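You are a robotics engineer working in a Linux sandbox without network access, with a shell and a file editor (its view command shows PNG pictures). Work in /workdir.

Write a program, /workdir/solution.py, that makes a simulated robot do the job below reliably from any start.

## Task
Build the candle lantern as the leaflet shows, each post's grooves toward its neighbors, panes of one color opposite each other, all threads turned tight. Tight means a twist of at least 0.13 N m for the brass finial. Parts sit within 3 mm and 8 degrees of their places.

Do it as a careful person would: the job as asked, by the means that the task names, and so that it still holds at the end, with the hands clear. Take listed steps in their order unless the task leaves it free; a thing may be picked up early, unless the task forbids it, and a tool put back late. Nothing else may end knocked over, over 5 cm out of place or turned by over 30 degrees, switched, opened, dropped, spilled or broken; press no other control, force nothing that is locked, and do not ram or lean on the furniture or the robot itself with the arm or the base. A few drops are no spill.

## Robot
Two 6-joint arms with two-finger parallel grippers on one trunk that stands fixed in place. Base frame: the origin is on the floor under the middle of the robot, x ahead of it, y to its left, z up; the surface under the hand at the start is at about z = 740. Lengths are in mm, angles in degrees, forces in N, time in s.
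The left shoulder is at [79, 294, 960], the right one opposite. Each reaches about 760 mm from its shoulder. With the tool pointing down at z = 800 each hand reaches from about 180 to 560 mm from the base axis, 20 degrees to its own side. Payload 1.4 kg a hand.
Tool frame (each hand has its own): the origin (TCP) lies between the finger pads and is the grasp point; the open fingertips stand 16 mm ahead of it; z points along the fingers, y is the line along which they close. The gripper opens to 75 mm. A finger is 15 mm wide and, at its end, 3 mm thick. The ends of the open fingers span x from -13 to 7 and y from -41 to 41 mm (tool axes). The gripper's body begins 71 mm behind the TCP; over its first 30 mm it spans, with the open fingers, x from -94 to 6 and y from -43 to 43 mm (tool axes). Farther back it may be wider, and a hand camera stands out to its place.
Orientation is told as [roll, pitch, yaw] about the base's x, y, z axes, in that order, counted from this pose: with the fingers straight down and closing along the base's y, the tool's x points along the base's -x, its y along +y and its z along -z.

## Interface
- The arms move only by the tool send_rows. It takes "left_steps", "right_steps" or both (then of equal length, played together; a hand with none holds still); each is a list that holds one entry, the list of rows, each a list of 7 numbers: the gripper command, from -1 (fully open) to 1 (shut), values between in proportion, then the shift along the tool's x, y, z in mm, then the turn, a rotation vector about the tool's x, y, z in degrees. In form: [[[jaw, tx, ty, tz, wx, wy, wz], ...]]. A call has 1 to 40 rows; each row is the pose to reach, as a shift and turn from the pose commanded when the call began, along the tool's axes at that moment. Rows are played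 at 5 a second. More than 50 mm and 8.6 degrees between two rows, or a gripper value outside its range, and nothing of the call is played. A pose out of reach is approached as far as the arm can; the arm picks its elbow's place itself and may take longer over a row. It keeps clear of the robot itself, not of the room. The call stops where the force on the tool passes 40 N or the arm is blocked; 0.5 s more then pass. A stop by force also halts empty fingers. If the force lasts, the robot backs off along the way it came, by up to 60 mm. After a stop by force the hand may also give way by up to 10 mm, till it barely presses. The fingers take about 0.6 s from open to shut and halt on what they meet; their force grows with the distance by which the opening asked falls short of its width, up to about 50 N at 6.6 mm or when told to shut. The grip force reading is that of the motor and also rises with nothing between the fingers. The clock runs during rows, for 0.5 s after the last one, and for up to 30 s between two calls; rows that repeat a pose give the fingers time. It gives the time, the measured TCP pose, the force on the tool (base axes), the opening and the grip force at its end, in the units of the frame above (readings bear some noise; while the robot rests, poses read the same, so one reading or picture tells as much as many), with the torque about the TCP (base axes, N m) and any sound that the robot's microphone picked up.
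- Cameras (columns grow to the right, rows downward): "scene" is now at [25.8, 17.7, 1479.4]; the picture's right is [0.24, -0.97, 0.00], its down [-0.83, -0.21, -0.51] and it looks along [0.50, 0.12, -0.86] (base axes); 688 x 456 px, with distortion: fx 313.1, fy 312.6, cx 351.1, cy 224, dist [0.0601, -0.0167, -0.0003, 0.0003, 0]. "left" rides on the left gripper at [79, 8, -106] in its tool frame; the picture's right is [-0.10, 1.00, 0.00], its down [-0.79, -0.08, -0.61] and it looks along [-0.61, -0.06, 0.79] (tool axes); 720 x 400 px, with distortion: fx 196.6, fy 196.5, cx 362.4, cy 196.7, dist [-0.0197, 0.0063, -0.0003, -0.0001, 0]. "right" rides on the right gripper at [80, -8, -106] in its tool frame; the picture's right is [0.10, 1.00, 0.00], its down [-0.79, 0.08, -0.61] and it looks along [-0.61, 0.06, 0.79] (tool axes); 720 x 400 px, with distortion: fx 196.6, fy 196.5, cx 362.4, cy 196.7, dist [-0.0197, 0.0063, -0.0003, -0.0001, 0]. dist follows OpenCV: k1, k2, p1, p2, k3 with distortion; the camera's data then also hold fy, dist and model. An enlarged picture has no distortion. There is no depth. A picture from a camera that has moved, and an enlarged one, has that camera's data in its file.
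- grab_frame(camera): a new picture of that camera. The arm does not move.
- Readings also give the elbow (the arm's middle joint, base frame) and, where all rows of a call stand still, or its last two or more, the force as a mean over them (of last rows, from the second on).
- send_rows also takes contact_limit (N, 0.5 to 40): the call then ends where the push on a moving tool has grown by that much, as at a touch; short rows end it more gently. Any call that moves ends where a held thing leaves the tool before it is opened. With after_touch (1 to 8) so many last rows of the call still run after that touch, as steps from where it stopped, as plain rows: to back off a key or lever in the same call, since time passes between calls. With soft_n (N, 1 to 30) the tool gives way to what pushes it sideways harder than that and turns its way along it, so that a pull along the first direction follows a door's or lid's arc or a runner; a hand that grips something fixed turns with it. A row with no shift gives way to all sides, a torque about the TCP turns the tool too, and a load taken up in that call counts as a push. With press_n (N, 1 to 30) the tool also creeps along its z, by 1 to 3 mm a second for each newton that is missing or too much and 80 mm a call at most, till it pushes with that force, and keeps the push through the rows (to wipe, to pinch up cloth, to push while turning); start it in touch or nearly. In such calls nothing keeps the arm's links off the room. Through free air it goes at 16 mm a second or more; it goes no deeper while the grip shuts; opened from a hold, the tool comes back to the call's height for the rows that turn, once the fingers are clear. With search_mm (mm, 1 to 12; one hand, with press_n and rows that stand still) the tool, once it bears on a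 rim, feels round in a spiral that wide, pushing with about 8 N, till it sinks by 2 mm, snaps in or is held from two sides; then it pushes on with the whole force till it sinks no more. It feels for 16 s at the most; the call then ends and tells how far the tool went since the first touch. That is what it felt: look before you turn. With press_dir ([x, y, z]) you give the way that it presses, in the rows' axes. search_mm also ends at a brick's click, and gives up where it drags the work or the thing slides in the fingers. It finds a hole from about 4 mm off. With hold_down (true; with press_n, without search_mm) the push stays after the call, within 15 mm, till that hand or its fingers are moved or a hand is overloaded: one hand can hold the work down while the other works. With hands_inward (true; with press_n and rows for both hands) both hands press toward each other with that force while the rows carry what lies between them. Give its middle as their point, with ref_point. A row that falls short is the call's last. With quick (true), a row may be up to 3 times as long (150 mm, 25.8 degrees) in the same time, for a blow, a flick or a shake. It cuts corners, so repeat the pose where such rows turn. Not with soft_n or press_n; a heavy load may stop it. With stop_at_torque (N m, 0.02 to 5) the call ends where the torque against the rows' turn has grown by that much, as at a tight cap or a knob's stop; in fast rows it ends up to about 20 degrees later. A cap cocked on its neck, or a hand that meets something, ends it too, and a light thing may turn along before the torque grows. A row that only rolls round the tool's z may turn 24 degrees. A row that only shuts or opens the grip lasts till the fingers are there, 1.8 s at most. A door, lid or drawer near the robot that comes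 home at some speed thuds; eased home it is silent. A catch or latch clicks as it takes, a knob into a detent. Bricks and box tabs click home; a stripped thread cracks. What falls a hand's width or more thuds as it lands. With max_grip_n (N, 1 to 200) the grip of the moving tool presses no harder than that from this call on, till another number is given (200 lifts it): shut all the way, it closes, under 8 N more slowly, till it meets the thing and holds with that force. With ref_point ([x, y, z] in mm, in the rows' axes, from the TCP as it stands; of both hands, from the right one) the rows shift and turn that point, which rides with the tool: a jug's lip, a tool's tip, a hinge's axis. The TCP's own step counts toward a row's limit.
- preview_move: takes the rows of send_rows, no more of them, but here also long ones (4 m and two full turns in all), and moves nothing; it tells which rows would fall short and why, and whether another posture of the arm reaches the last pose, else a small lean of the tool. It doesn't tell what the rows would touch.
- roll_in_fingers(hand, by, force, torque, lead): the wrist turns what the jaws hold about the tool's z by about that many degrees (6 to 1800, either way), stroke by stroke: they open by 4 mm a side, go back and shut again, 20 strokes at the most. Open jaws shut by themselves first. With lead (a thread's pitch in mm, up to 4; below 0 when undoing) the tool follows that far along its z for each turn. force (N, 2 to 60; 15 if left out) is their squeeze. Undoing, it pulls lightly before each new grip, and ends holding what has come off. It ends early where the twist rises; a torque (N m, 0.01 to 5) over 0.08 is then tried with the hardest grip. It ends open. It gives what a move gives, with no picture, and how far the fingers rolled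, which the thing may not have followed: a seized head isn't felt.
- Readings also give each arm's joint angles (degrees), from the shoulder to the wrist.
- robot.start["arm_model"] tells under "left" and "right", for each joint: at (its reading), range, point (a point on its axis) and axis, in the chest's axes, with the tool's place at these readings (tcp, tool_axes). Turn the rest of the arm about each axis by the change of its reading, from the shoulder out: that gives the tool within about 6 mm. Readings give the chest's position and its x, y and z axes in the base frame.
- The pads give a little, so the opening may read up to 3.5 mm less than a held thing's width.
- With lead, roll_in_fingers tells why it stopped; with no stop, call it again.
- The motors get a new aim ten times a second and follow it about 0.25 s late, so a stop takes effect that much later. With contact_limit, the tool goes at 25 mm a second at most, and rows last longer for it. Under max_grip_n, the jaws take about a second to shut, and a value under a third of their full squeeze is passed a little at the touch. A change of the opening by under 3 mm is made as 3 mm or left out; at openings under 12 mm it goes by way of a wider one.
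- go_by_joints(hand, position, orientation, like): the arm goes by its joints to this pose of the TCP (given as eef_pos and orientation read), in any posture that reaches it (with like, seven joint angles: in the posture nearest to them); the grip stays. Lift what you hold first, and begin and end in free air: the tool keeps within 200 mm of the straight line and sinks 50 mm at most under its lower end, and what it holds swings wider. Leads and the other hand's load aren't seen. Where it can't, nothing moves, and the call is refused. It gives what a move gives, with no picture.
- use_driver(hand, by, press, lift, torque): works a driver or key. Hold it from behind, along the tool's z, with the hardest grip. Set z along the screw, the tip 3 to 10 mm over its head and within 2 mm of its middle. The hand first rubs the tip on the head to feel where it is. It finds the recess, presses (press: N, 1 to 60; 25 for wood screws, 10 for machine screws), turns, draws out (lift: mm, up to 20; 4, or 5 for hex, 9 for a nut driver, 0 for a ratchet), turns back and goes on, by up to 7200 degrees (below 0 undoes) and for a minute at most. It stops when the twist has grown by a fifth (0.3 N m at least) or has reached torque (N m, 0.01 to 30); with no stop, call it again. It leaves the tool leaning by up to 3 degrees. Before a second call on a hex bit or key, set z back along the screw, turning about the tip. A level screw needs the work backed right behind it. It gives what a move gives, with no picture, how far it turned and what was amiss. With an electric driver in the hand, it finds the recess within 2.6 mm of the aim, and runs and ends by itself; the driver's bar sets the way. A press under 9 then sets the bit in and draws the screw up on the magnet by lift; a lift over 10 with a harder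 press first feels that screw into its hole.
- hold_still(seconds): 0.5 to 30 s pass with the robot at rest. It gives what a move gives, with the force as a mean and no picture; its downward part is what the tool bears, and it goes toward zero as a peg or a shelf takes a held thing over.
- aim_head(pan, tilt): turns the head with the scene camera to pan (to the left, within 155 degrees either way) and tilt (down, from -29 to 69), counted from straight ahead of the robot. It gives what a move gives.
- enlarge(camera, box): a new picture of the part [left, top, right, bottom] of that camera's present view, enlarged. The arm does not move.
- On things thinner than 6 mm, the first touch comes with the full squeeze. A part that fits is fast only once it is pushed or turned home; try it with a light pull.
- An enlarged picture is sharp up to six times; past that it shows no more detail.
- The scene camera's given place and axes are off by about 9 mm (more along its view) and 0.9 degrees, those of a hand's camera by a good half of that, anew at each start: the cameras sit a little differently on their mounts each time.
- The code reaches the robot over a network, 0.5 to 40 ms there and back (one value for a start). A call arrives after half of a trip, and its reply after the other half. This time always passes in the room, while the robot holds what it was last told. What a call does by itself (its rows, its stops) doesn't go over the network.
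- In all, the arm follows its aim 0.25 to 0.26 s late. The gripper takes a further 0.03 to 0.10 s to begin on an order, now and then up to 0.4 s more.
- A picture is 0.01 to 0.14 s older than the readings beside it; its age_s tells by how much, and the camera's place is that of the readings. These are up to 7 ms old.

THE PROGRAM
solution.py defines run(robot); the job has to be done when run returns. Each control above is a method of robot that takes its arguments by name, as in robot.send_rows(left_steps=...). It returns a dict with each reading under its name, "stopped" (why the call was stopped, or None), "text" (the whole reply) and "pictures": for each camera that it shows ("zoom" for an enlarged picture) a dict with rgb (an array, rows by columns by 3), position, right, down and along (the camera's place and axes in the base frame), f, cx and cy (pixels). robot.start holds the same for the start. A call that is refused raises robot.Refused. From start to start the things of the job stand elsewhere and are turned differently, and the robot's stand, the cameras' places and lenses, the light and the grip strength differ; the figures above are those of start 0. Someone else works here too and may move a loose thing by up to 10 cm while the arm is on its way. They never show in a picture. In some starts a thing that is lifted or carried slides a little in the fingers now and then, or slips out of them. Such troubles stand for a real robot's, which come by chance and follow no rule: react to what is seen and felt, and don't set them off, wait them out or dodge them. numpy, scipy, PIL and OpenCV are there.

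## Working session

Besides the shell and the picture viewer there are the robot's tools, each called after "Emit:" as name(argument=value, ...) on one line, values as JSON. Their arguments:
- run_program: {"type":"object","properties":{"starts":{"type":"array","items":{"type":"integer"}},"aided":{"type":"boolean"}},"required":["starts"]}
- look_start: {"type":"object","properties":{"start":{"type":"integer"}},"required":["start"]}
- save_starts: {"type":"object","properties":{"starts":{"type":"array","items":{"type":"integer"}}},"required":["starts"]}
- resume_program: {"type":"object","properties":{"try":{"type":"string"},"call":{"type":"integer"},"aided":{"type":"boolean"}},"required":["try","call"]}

Start 0 reads:
clock: 0.0
left_eef_pos: [341.0, 200.3, 961.9]
left_orientation: [-0.4, -0.3, -0.1]
left_force: [-1.0, -0.7, -0.1]
left_ft_torque: [0.04, -0.01, 0.01]
left_grip_width: 75.1
left_finger_force: 0.0
left_joint angles: [16.9, 14.5, 0.0, 92.2, 72.9, 89.7, 16.8]
left_elbow: [141.8, 275.0, 1216.0]
right_eef_pos: [318.4, -102.0, 961.8]
right_orientation: [0.5, -0.1, 0.0]
right_force: [-0.4, -0.3, 0.3]
right_ft_torque: [-0.04, 0.01, 0.02]
right_grip_width: 75.1
right_finger_force: 0.0
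right_joint angles: [33.1, 19.4, 0.0, 85.8, 74.4, 89.7, 33.1]
right_elbow: [150.0, -240.9, 1208.9]
chest position: [-0.2, -0.1, 960.1]
chest axes: [[1.0, 0.0, 0.0], [0.0, 1.0, 0.0], [0.0, 0.0, 1.0]]
head pan, tilt: [13.9, 59.3]
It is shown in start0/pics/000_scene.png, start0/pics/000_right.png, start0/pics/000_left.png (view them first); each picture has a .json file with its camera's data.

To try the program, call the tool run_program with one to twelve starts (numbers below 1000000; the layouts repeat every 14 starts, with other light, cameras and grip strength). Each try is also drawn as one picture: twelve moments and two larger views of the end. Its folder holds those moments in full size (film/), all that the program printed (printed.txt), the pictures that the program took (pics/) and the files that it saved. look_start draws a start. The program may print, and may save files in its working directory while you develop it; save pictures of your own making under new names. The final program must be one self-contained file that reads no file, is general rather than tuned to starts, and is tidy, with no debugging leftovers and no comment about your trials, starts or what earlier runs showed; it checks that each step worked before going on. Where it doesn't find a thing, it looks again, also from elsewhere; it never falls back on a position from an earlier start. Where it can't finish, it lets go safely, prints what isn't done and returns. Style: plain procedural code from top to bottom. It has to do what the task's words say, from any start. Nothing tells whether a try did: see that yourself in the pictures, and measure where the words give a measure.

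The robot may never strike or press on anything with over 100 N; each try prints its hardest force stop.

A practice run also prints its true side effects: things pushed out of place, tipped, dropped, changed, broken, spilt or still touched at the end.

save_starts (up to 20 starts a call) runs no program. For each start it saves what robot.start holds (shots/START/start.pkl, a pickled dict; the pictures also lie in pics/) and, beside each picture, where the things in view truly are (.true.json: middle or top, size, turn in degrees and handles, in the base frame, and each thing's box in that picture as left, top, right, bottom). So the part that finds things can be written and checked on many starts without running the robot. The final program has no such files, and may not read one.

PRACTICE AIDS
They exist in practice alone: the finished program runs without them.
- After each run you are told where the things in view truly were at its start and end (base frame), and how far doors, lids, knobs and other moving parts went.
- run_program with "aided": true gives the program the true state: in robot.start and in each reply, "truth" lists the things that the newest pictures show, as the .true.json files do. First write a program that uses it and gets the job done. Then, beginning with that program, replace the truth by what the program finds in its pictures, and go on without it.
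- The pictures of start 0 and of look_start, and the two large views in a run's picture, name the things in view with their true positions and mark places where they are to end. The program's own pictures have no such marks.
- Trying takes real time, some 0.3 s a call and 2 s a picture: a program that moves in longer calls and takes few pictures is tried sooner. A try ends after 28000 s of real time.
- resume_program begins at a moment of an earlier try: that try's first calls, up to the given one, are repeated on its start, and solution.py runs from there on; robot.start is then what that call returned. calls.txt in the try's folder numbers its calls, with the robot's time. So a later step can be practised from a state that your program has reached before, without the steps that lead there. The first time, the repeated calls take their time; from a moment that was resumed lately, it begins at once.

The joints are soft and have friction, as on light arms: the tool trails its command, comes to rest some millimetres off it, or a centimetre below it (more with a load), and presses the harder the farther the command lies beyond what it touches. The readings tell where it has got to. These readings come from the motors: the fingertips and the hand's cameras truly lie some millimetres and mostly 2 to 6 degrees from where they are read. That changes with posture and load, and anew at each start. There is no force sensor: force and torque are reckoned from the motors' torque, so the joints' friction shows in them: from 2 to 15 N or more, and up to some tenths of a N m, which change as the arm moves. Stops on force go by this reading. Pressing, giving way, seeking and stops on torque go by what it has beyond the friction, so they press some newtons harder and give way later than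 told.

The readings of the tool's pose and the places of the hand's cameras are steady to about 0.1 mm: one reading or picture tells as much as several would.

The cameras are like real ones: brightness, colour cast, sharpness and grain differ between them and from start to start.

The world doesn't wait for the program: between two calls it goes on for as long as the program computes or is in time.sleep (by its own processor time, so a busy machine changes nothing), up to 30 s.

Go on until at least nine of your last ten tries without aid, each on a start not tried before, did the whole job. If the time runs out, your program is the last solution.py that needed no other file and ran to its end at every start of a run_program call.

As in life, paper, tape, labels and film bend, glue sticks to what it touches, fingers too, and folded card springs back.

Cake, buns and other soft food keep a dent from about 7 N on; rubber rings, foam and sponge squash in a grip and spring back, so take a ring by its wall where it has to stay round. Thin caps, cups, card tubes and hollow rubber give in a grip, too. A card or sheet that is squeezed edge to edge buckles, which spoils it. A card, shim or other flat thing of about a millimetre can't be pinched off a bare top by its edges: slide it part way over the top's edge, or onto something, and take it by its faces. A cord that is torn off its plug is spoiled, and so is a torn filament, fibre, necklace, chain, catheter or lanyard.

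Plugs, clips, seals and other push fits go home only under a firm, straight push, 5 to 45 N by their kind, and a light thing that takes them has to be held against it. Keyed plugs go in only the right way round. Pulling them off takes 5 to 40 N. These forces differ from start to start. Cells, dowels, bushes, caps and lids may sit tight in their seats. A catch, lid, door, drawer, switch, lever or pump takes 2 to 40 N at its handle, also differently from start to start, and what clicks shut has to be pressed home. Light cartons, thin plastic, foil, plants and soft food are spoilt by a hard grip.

```bash
cd /workdir; ls -laR . | head -50; nproc; free -g; python3 -V
```

```text
.:
total 16
drwxr-xr-x  4 agent agent 4096 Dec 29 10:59 .
drwxr-xr-x 22 root  root  4096 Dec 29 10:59 ..
drwxr-xr-x  2 agent agent 4096 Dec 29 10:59 pics
drwxr-xr-x  3 agent agent 4096 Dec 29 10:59 start0

./pics:
total 8
drwxr-xr-x 2 agent agent 4096 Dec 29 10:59 .
drwxr-xr-x 4 agent agent 4096 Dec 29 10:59 ..

./start0:
total 12
drwxr-xr-x 3 agent agent 4096 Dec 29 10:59 .
drwxr-xr-x 4 agent agent 4096 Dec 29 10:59 ..
drwxr-xr-x 2 agent agent 4096 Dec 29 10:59 pics

./start0/pics:
total 1288
drwxr-xr-x 2 agent agent   4096 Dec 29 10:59 .
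drwxr-xr-x 3 agent agent   4096 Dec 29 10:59 ..
-rw-r--r-- 1 agent agent    276 Jan  1  1970 000_left.json
-rw-r--r-- 1 agent agent 420816 Jan  1  1970 000_left.png
-rw-r--r-- 1 agent agent    276 Jan  1  1970 000_right.json
-rw-r--r-- 1 agent agent 426687 Jan  1  1970 000_right.png
-rw-r--r-- 1 agent agent    273 Jan  1  1970 000_scene.json
-rw-r--r-- 1 agent agent 446157 Jan  1  1970 000_scene.png
2
               total        used        free      shared  buff/cache   available
Mem:               3           0           3           0           0           3
Swap:              0           0           0
Python 3.13.15
```

View /workdir/start0/pics/000_scene.png

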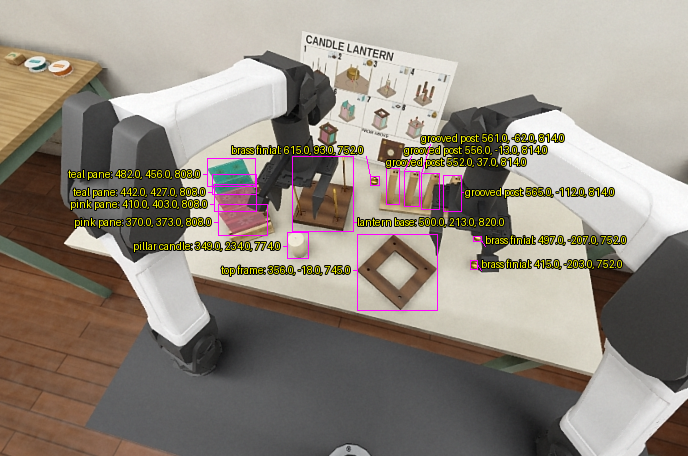

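View /workdir/start0/pics/000_right.png

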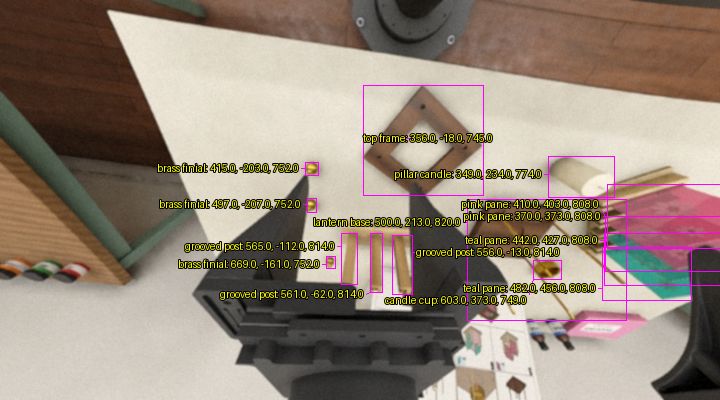

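View /workdir/start0/pics/000_left.png

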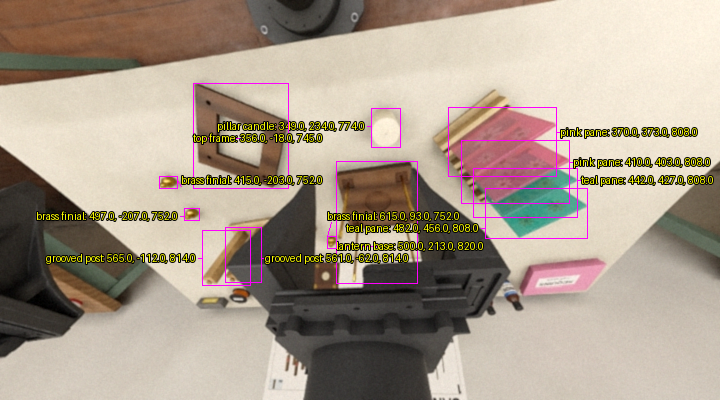

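Emit:
save_starts(starts=[0,1,2,3,4,5,6,7,8,9,10,11,12,13])

```text
shots/0: start.pkl, pics/000_scene.true.json, pics/000_right.true.json, pics/000_left.true.json
shots/1: start.pkl, pics/000_scene.true.json, pics/000_right.true.json, pics/000_left.true.json
shots/2: start.pkl, pics/000_scene.true.json, pics/000_right.true.json, pics/000_left.true.json
shots/3: start.pkl, pics/000_scene.true.json, pics/000_right.true.json, pics/000_left.true.json
shots/4: start.pkl, pics/000_scene.true.json, pics/000_right.true.json, pics/000_left.true.json
shots/5: start.pkl, pics/000_scene.true.json, pics/000_right.true.json, pics/000_left.true.json
shots/6: start.pkl, pics/000_scene.true.json, pics/000_right.true.json, pics/000_left.true.json
shots/7: start.pkl, pics/000_scene.true.json, pics/000_right.true.json, pics/000_left.true.json
shots/8: start.pkl, pics/000_scene.true.json, pics/000_right.true.json, pics/000_left.true.json
shots/9: start.pkl, pics/000_scene.true.json, pics/000_right.true.json, pics/000_left.true.json
shots/10: start.pkl, pics/000_scene.true.json, pics/000_right.true.json, pics/000_left.true.json
shots/11: start.pkl, pics/000_scene.true.json, pics/000_right.true.json, pics/000_left.true.json
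shots/12: start.pkl, pics/000_scene.true.json, pics/000_right.true.json, pics/000_left.true.json
shots/13: start.pkl, pics/000_scene.true.json, pics/000_right.true.json, pics/000_left.true.json
```

```bash
cd /workdir; cat start0/pics/*.json; ls -R shots | head -30; pip list 2>/dev/null; which gcc g++ cc
```

```text
{"position": [261.6, 209.8, 1067.0], "right": [0.1002, 0.9949, -0.0072], "down": [0.7829, -0.0743, 0.6176], "along": [0.614, -0.0675, -0.7864], "f": 196.6, "cx": 362.4, "cy": 196.7, "fy": 196.5, "dist": [-0.0197, 0.0063, -0.0003, -0.0001, 0], "model": "radial", "age_s": 0.02}{"position": [239.0, -111.0, 1069.1], "right": [-0.0971, 0.9953, 0.0071], "down": [0.7849, 0.0721, 0.6154], "along": [0.612, 0.0653, -0.7882], "f": 196.6, "cx": 362.4, "cy": 196.7, "fy": 196.5, "dist": [-0.0197, 0.0063, -0.0003, -0.0001, 0], "model": "radial", "age_s": 0.023}{"position": [25.8, 17.7, 1479.4], "right": [0.2402, -0.9707, 0.0], "down": [-0.8346, -0.2065, -0.5107], "along": [0.4957, 0.1227, -0.8598], "f": 313.1, "cx": 351.1, "cy": 224.0, "fy": 312.6, "dist": [0.0601, -0.0167, -0.0003, 0.0003, 0], "model": "radial", "age_s": 0.039}shots:
0
1
10
11
12
13
2
3
4
5
6
7
8
9

shots/0:
pics
start.pkl

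shots/0/pics:
000_left.json
000_left.png
000_left.true.json
000_right.json
000_right.png
000_right.true.json
000_scene.json
000_scene.png
000_scene.true.jsonwhich: no gcc in (/usr/local/sbin:/usr/local/bin:/usr/sbin:/usr/bin:/sbin:/bin)
which: no g++ in (/usr/local/sbin:/usr/local/bin:/usr/sbin:/usr/bin:/sbin:/bin)
which: no cc in (/usr/local/sbin:/usr/local/bin:/usr/sbin:/usr/bin:/sbin:/bin)
```

```bash
cd /workdir; cat shots/0/pics/*.true.json; python3 -c "
import pickle,pprint
d=pickle.load(open('shots/0/start.pkl','rb'))
for k,v in d.items():
    if k=='pictures':
        for c,p in v.items():
            print(c,{a:(b if a!='rgb' else b.shape) for a,b in p.items()})
    else:
        print(k); pprint.pprint(v,width=200)
"; python3 -c "
import numpy,scipy,cv2,PIL; print(numpy.__version__,scipy.__version__,cv2.__version__,PIL.__version__)"; python3 -c "import matplotlib" ; python3 -c "import torch"; python3 -c "import sklearn"
```

```text
{"time_s": 0.0, "things": [{"name": "lantern base", "centre": [500.0, 213.0, 820.0], "size": [140.0, 140.0, 159.0], "yaw": -87.0, "tilt": 0, "foot_top_z": [740.0, 899.0], "box": [336, 161, 417, 283]}, {"name": "grooved post", "centre": [552.0, 37.0, 814.0], "size": [20.0, 20.0, 124.0], "yaw": -85.0, "tilt": 0, "foot_top_z": [752.0, 876.0]}, {"name": "grooved post", "centre": [556.0, -13.0, 814.0], "size": [20.0, 20.0, 124.0], "yaw": -85.0, "tilt": 0, "foot_top_z": [752.0, 876.0]}, {"name": "grooved post", "centre": [561.0, -62.0, 814.0], "size": [20.0, 20.0, 124.0], "yaw": -85.0, "tilt": 0, "foot_top_z": [752.0, 876.0], "box": [225, 227, 261, 282]}, {"name": "grooved post", "centre": [565.0, -112.0, 814.0], "size": [20.0, 20.0, 124.0], "yaw": -85.0, "tilt": 0, "foot_top_z": [752.0, 876.0], "box": [202, 230, 250, 285]}, {"name": "candle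 cup", "centre": [603.0, 373.0, 749.0], "size": [50.0, 50.0, 18.0], "yaw": -162.0, "tilt": 0, "foot_top_z": [740.0, 758.0]}, {"name": "pillar candle", "centre": [349.0, 234.0, 774.0], "size": [40.0, 40.0, 69.0], "yaw": 71.0, "tilt": 0, "foot_top_z": [740.0, 809.0], "box": [371, 108, 400, 147]}, {"name": "pink pane", "centre": [370.0, 373.0, 808.0], "size": [89.0, 5.0, 119.0], "yaw": -53.0, "tilt": 2, "foot_top_z": [748.0, 867.0], "box": [448, 107, 556, 176]}, {"name": "teal pane", "centre": [442.0, 427.0, 808.0], "size": [89.0, 5.0, 119.0], "yaw": -53.0, "tilt": 2, "foot_top_z": [748.0, 867.0], "box": [473, 168, 577, 217]}, {"name": "pink pane", "centre": [410.0, 403.0, 808.0], "size": [89.0, 5.0, 119.0], "yaw": -53.0, "tilt": 2, "foot_top_z": [748.0, 867.0], "box": [461, 140, 569, 203]}, {"name": "teal pane", "centre": [482.0, 456.0, 808.0], "size": [89.0, 5.0, 119.0], "yaw": -53.0, "tilt": 2, "foot_top_z": [748.0, 867.0], "box": [485, 188, 587, 238]}, {"name": "top frame", "centre": [356.0, -18.0, 745.0], "size": [140.0, 140.0, 10.0], "yaw": -120.0, "tilt": 0, "foot_top_z": [740.0, 750.0], "box": [193, 83, 288, 188]}, {"name": "brass finial", "centre": [415.0, -203.0, 752.0], "size": [22.0, 22.0, 25.0], "yaw": -11.0, "tilt": 0, "foot_top_z": [740.0, 765.0], "box": [159, 176, 177, 188]}, {"name": "brass finial", "centre": [615.0, 93.0, 752.0], "size": [22.0, 22.0, 25.0], "yaw": 78.0, "tilt": 0, "foot_top_z": [740.0, 765.0], "box": [327, 236, 336, 248]}, {"name": "brass finial", "centre": [497.0, -207.0, 752.0], "size": [22.0, 22.0, 25.0], "yaw": 117.0, "tilt": 0, "foot_top_z": [740.0, 765.0], "box": [184, 208, 199, 220]}, {"name": "brass finial", "centre": [669.0, -161.0, 752.0], "size": [22.0, 22.0, 25.0], "yaw": -103.0, "tilt": 0, "foot_top_z": [740.0, 765.0]}]}{"time_s":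 0.0, "things": [{"name": "lantern base", "centre": [500.0, 213.0, 820.0], "size": [140.0, 140.0, 159.0], "yaw": -87.0, "tilt": 0, "foot_top_z": [740.0, 899.0], "box": [467, 199, 626, 320]}, {"name": "grooved post", "centre": [552.0, 37.0, 814.0], "size": [20.0, 20.0, 124.0], "yaw": -85.0, "tilt": 0, "foot_top_z": [752.0, 876.0]}, {"name": "grooved post", "centre": [556.0, -13.0, 814.0], "size": [20.0, 20.0, 124.0], "yaw": -85.0, "tilt": 0, "foot_top_z": [752.0, 876.0], "box": [392, 235, 412, 294]}, {"name": "grooved post", "centre": [561.0, -62.0, 814.0], "size": [20.0, 20.0, 124.0], "yaw": -85.0, "tilt": 0, "foot_top_z": [752.0, 876.0], "box": [370, 233, 382, 292]}, {"name": "grooved post", "centre": [565.0, -112.0, 814.0], "size": [20.0, 20.0, 124.0], "yaw": -85.0, "tilt": 0, "foot_top_z": [752.0, 876.0], "box": [341, 233, 357, 284]}, {"name": "candle cup", "centre": [603.0, 373.0, 749.0], "size": [50.0, 50.0, 18.0], "yaw": -162.0, "tilt": 0, "foot_top_z": [740.0, 758.0], "box": [533, 260, 561, 279]}, {"name": "pillar candle", "centre": [349.0, 234.0, 774.0], "size": [40.0, 40.0, 69.0], "yaw": 71.0, "tilt": 0, "foot_top_z": [740.0, 809.0], "box": [548, 156, 614, 197]}, {"name": "pink pane", "centre": [370.0, 373.0, 808.0], "size": [89.0, 5.0, 119.0], "yaw": -53.0, "tilt": 2, "foot_top_z": [748.0, 867.0], "box": [607, 184, 742, 248]}, {"name": "teal pane", "centre": [442.0, 427.0, 808.0], "size": [89.0, 5.0, 119.0], "yaw": -53.0, "tilt": 2, "foot_top_z": [748.0, 867.0], "box": [604, 233, 744, 285]}, {"name": "pink pane", "centre": [410.0, 403.0, 808.0], "size": [89.0, 5.0, 119.0], "yaw": -53.0, "tilt": 2, "foot_top_z": [748.0, 867.0], "box": [605, 216, 743, 271]}, {"name": "teal pane", "centre": [482.0, 456.0, 808.0], "size": [89.0, 5.0, 119.0], "yaw": -53.0, "tilt": 2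, "foot_top_z": [748.0, 867.0], "box": [602, 247, 691, 300]}, {"name": "top frame", "centre": [356.0, -18.0, 745.0], "size": [140.0, 140.0, 10.0], "yaw": -120.0, "tilt": 0, "foot_top_z": [740.0, 750.0], "box": [363, 85, 483, 195]}, {"name": "brass finial", "centre": [415.0, -203.0, 752.0], "size": [22.0, 22.0, 25.0], "yaw": -11.0, "tilt": 0, "foot_top_z": [740.0, 765.0], "box": [305, 162, 318, 175]}, {"name": "brass finial", "centre": [615.0, 93.0, 752.0], "size": [22.0, 22.0, 25.0], "yaw": 78.0, "tilt": 0, "foot_top_z": [740.0, 765.0]}, {"name": "brass finial", "centre": [497.0, -207.0, 752.0], "size": [22.0, 22.0, 25.0], "yaw": 117.0, "tilt": 0, "foot_top_z": [740.0, 765.0], "box": [307, 198, 316, 212]}, {"name": "brass finial", "centre": [669.0, -161.0, 752.0], "size": [22.0, 22.0, 25.0], "yaw": -103.0, "tilt": 0, "foot_top_z": [740.0, 765.0], "box": [326, 256, 335, 268]}]}{"time_s": 0.0, "things": [{"name": "lantern base", "centre": [500.0, 213.0, 820.0], "size": [140.0, 140.0, 159.0], "yaw": -87.0, "tilt": 0, "foot_top_z": [740.0, 899.0], "box": [292, 156, 353, 231]}, {"name": "grooved post", "centre": [552.0, 37.0, 814.0], "size": [20.0, 20.0, 124.0], "yaw": -85.0, "tilt": 0, "foot_top_z": [752.0, 876.0], "box": [386, 168, 399, 204]}, {"name": "grooved post", "centre": [556.0, -13.0, 814.0], "size": [20.0, 20.0, 124.0], "yaw": -85.0, "tilt": 0, "foot_top_z": [752.0, 876.0], "box": [404, 171, 419, 206]}, {"name": "grooved post", "centre": [561.0, -62.0, 814.0], "size": [20.0, 20.0, 124.0], "yaw": -85.0, "tilt": 0, "foot_top_z": [752.0, 876.0], "box": [421, 173, 439, 209]}, {"name": "grooved post", "centre": [565.0, -112.0, 814.0], "size": [20.0, 20.0, 124.0], "yaw": -85.0, "tilt": 0, "foot_top_z": [752.0, 876.0], "box": [443, 175, 461, 211]}, {"name": "candle cup",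 "centre": [603.0, 373.0, 749.0], "size": [50.0, 50.0, 18.0], "yaw": -162.0, "tilt": 0, "foot_top_z": [740.0, 758.0]}, {"name": "pillar candle", "centre": [349.0, 234.0, 774.0], "size": [40.0, 40.0, 69.0], "yaw": 71.0, "tilt": 0, "foot_top_z": [740.0, 809.0], "box": [287, 232, 308, 258]}, {"name": "pink pane", "centre": [370.0, 373.0, 808.0], "size": [89.0, 5.0, 119.0], "yaw": -53.0, "tilt": 2, "foot_top_z": [748.0, 867.0], "box": [218, 204, 267, 235]}, {"name": "teal pane", "centre": [442.0, 427.0, 808.0], "size": [89.0, 5.0, 119.0], "yaw": -53.0, "tilt": 2, "foot_top_z": [748.0, 867.0], "box": [212, 174, 256, 194]}, {"name": "pink pane", "centre": [410.0, 403.0, 808.0], "size": [89.0, 5.0, 119.0], "yaw": -53.0, "tilt": 2, "foot_top_z": [748.0, 867.0], "box": [214, 184, 256, 211]}, {"name": "teal pane", "centre": [482.0, 456.0, 808.0], "size": [89.0, 5.0, 119.0], "yaw": -53.0, "tilt": 2, "foot_top_z": [748.0, 867.0], "box": [207, 158, 255, 186]}, {"name": "top frame", "centre": [356.0, -18.0, 745.0], "size": [140.0, 140.0, 10.0], "yaw": -120.0, "tilt": 0, "foot_top_z": [740.0, 750.0], "box": [357, 234, 437, 310]}, {"name": "brass finial", "centre": [415.0, -203.0, 752.0], "size": [22.0, 22.0, 25.0], "yaw": -11.0, "tilt": 0, "foot_top_z": [740.0, 765.0], "box": [470, 260, 477, 269]}, {"name": "brass finial", "centre": [615.0, 93.0, 752.0], "size": [22.0, 22.0, 25.0], "yaw": 78.0, "tilt": 0, "foot_top_z": [740.0, 765.0], "box": [370, 176, 379, 185]}, {"name": "brass finial", "centre": [497.0, -207.0, 752.0], "size": [22.0, 22.0, 25.0], "yaw": 117.0, "tilt": 0, "foot_top_z": [740.0, 765.0], "box": [473, 236, 481, 241]}, {"name": "brass finial", "centre": [669.0, -161.0, 752.0], "size": [22.0, 22.0, 25.0], "yaw": -103.0, "tilt": 0, "foot_top_z": [740.0, 765.0]}]}stopped
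None
text
('clock: 0.0\n'
 'left_eef_pos: [341.0, 200.3, 961.9]\n'
 'left_orientation: [-0.4, -0.3, -0.1]\n'
 'left_force: [-1.0, -0.7, -0.1]\n'
 'left_ft_torque: [0.04, -0.01, 0.01]\n'
 'left_grip_width: 75.1\n'
 'left_finger_force: 0.0\n'
 'left_joint angles: [16.9, 14.5, 0.0, 92.2, 72.9, 89.7, 16.8]\n'
 'left_elbow: [141.8, 275.0, 1216.0]\n'
 'right_eef_pos: [318.4, -102.0, 961.8]\n'
 'right_orientation: [0.5, -0.1, 0.0]\n'
 'right_force: [-0.4, -0.3, 0.3]\n'
 'right_ft_torque: [-0.04, 0.01, 0.02]\n'
 'right_grip_width: 75.1\n'
 'right_finger_force: 0.0\n'
 'right_joint angles: [33.1, 19.4, 0.0, 85.8, 74.4, 89.7, 33.1]\n'
 'right_elbow: [150.0, -240.9, 1208.9]\n'
 'chest position: [-0.2, -0.1, 960.1]\n'
 'chest axes: [[1.0, 0.0, 0.0], [0.0, 1.0, 0.0], [0.0, 0.0, 1.0]]\n'
 'head pan, tilt: [13.9, 59.3]')
clock
0.0
left_eef_pos
[341.0, 200.3, 961.9]
left_orientation
[-0.4, -0.3, -0.1]
left_force
[-1.0, -0.7, -0.1]
left_ft_torque
[0.04, -0.01, 0.01]
left_grip_width
75.1
left_finger_force
0.0
left_joint angles
[16.9, 14.5, 0.0, 92.2, 72.9, 89.7, 16.8]
left_elbow
[141.8, 275.0, 1216.0]
right_eef_pos
[318.4, -102.0, 961.8]
right_orientation
[0.5, -0.1, 0.0]
right_force
[-0.4, -0.3, 0.3]
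right_ft_torque
[-0.04, 0.01, 0.02]
right_grip_width
75.1
right_finger_force
0.0
right_joint angles
[33.1, 19.4, 0.0, 85.8, 74.4, 89.7, 33.1]
right_elbow
[150.0, -240.9, 1208.9]
chest position
[-0.2, -0.1, 960.1]
chest axes
[[1.0, 0.0, 0.0], [0.0, 1.0, 0.0], [0.0, 0.0, 1.0]]
head pan, tilt
[13.9, 59.3]
scene {'position': array([  25.8,   17.7, 1479.4]), 'right': array([ 0.2402, -0.9707,  0.    ]), 'down': array([-0.8346, -0.2065, -0.5107]), 'along': array([ 0.4957,  0.1227, -0.8598]), 'f': 313.1, 'cx': 351.1, 'cy': 224.0, 'fy': 312.6, 'dist': array([ 0.0601, -0.0167, -0.0003,  0.0003,  0.    ]), 'model': 'radial', 'age_s': 0.039, 'rgb': (456, 688, 3)}
right {'position': array([ 239. , -111. , 1069.1]), 'right': array([-0.0971,  0.9953,  0.0071]), 'down': array([0.7849, 0.0721, 0.6154]), 'along': array([ 0.612 ,  0.0653, -0.7882]), 'f': 196.6, 'cx': 362.4, 'cy': 196.7, 'fy': 196.5, 'dist': array([-0.0197,  0.0063, -0.0003, -0.0001,  0.    ]), 'model': 'radial', 'age_s': 0.023, 'rgb': (400, 720, 3)}
left {'position': array([ 261.6,  209.8, 1067. ]), 'right': array([ 0.1002,  0.9949, -0.0072]), 'down': array([ 0.7829, -0.0743,  0.6176]), 'along': array([ 0.614 , -0.0675, -0.7864]), 'f': 196.6, 'cx': 362.4, 'cy': 196.7, 'fy': 196.5, 'dist': array([-0.0197,  0.0063, -0.0003, -0.0001,  0.    ]), 'model': 'radial', 'age_s': 0.02, 'rgb': (400, 720, 3)}
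arm_model
{'left': {'at': [16.89, 14.52, 0.0, 92.21, 72.89, 89.66, 16.78],
          'axis': [[0.0, 0.0, -1.0], [0.2906, 0.9568, 0.0], [0.0, 0.0, 0.0], [0.2906, 0.9568, 0.0], [0.2906, 0.9568, 0.0], [0.9568, -0.2906, 0.0068], [-0.0047, 0.0076, 1.0]],
          'point': [[60.0, 300.0, -40.9], [79.1, 294.2, 0.0], [79.1, 294.2, 0.0], [142.5, 274.9, 255.6], [383.5, 201.7, 242.5], [421.8, 190.1, 168.8], [384.1, 201.3, 133.2]],
          'range': [[-148.0, 173.0], [-88.0, 118.0], [0.0, 0.0], [2.0, 175.0], [-88.0, 88.0], [2.0, 178.0], [-118.0, 118.0]],
          'slides': [False, False, False, False, False, False, False],
          'tcp': [340.8, 200.4, 2.0],
          'tool_axes': [[-1.0, 0.0021, -0.0048], [0.0021, 1.0, -0.0076], [0.0047, -0.0076, -1.0]]},
 'right': {'at': [33.07, 19.42, 0.0, 85.8, 74.42, 89.69, 33.07],
           'axis': [[0.0, 0.0, 1.0], [-0.5457, 0.838, 0.0], [0.0, 0.0, 0.0], [-0.5457, 0.838, 0.0], [-0.5457, 0.838, 0.0], [-0.838, -0.5457, -0.0061], [0.0022, 0.0079, -1.0]],
           'point': [[60.0, -300.0, -40.9], [76.7, -289.1, 0.0], [76.7, -289.1, 0.0], [150.3, -241.2, 249.0], [361.6, -103.6, 242.5], [395.1, -81.8, 168.8], [362.1, -103.1, 133.2]],
           'range': [[-148.0, 173.0], [-88.0, 118.0], [0.0, 0.0], [2.0, 175.0], [-88.0, 88.0], [2.0, 178.0], [-118.0, 118.0]],
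           'slides': [False, False, False, False, False, False, False],
           'tcp': [318.4, -102.0, 2.1],
           'tool_axes': [[-1.0, -0.0001, -0.0022], [-0.0001, 1.0, 0.0079], [0.0022, 0.0079, -1.0]]}}
2.3.5 1.16.1 4.12.0 12.3.0Traceback (most recent call last):
  File "<string>", line 1, in <module>
    import matplotlib
ModuleNotFoundError: No module named 'matplotlib'
Traceback (most recent call last):
  File "<string>", line 1, in <module>
    import torch
ModuleNotFoundError: No module named 'torch'
Traceback (most recent call last):
  File "<string>", line 1, in <module>
    import sklearn
ModuleNotFoundError: No module named 'sklearn'
```

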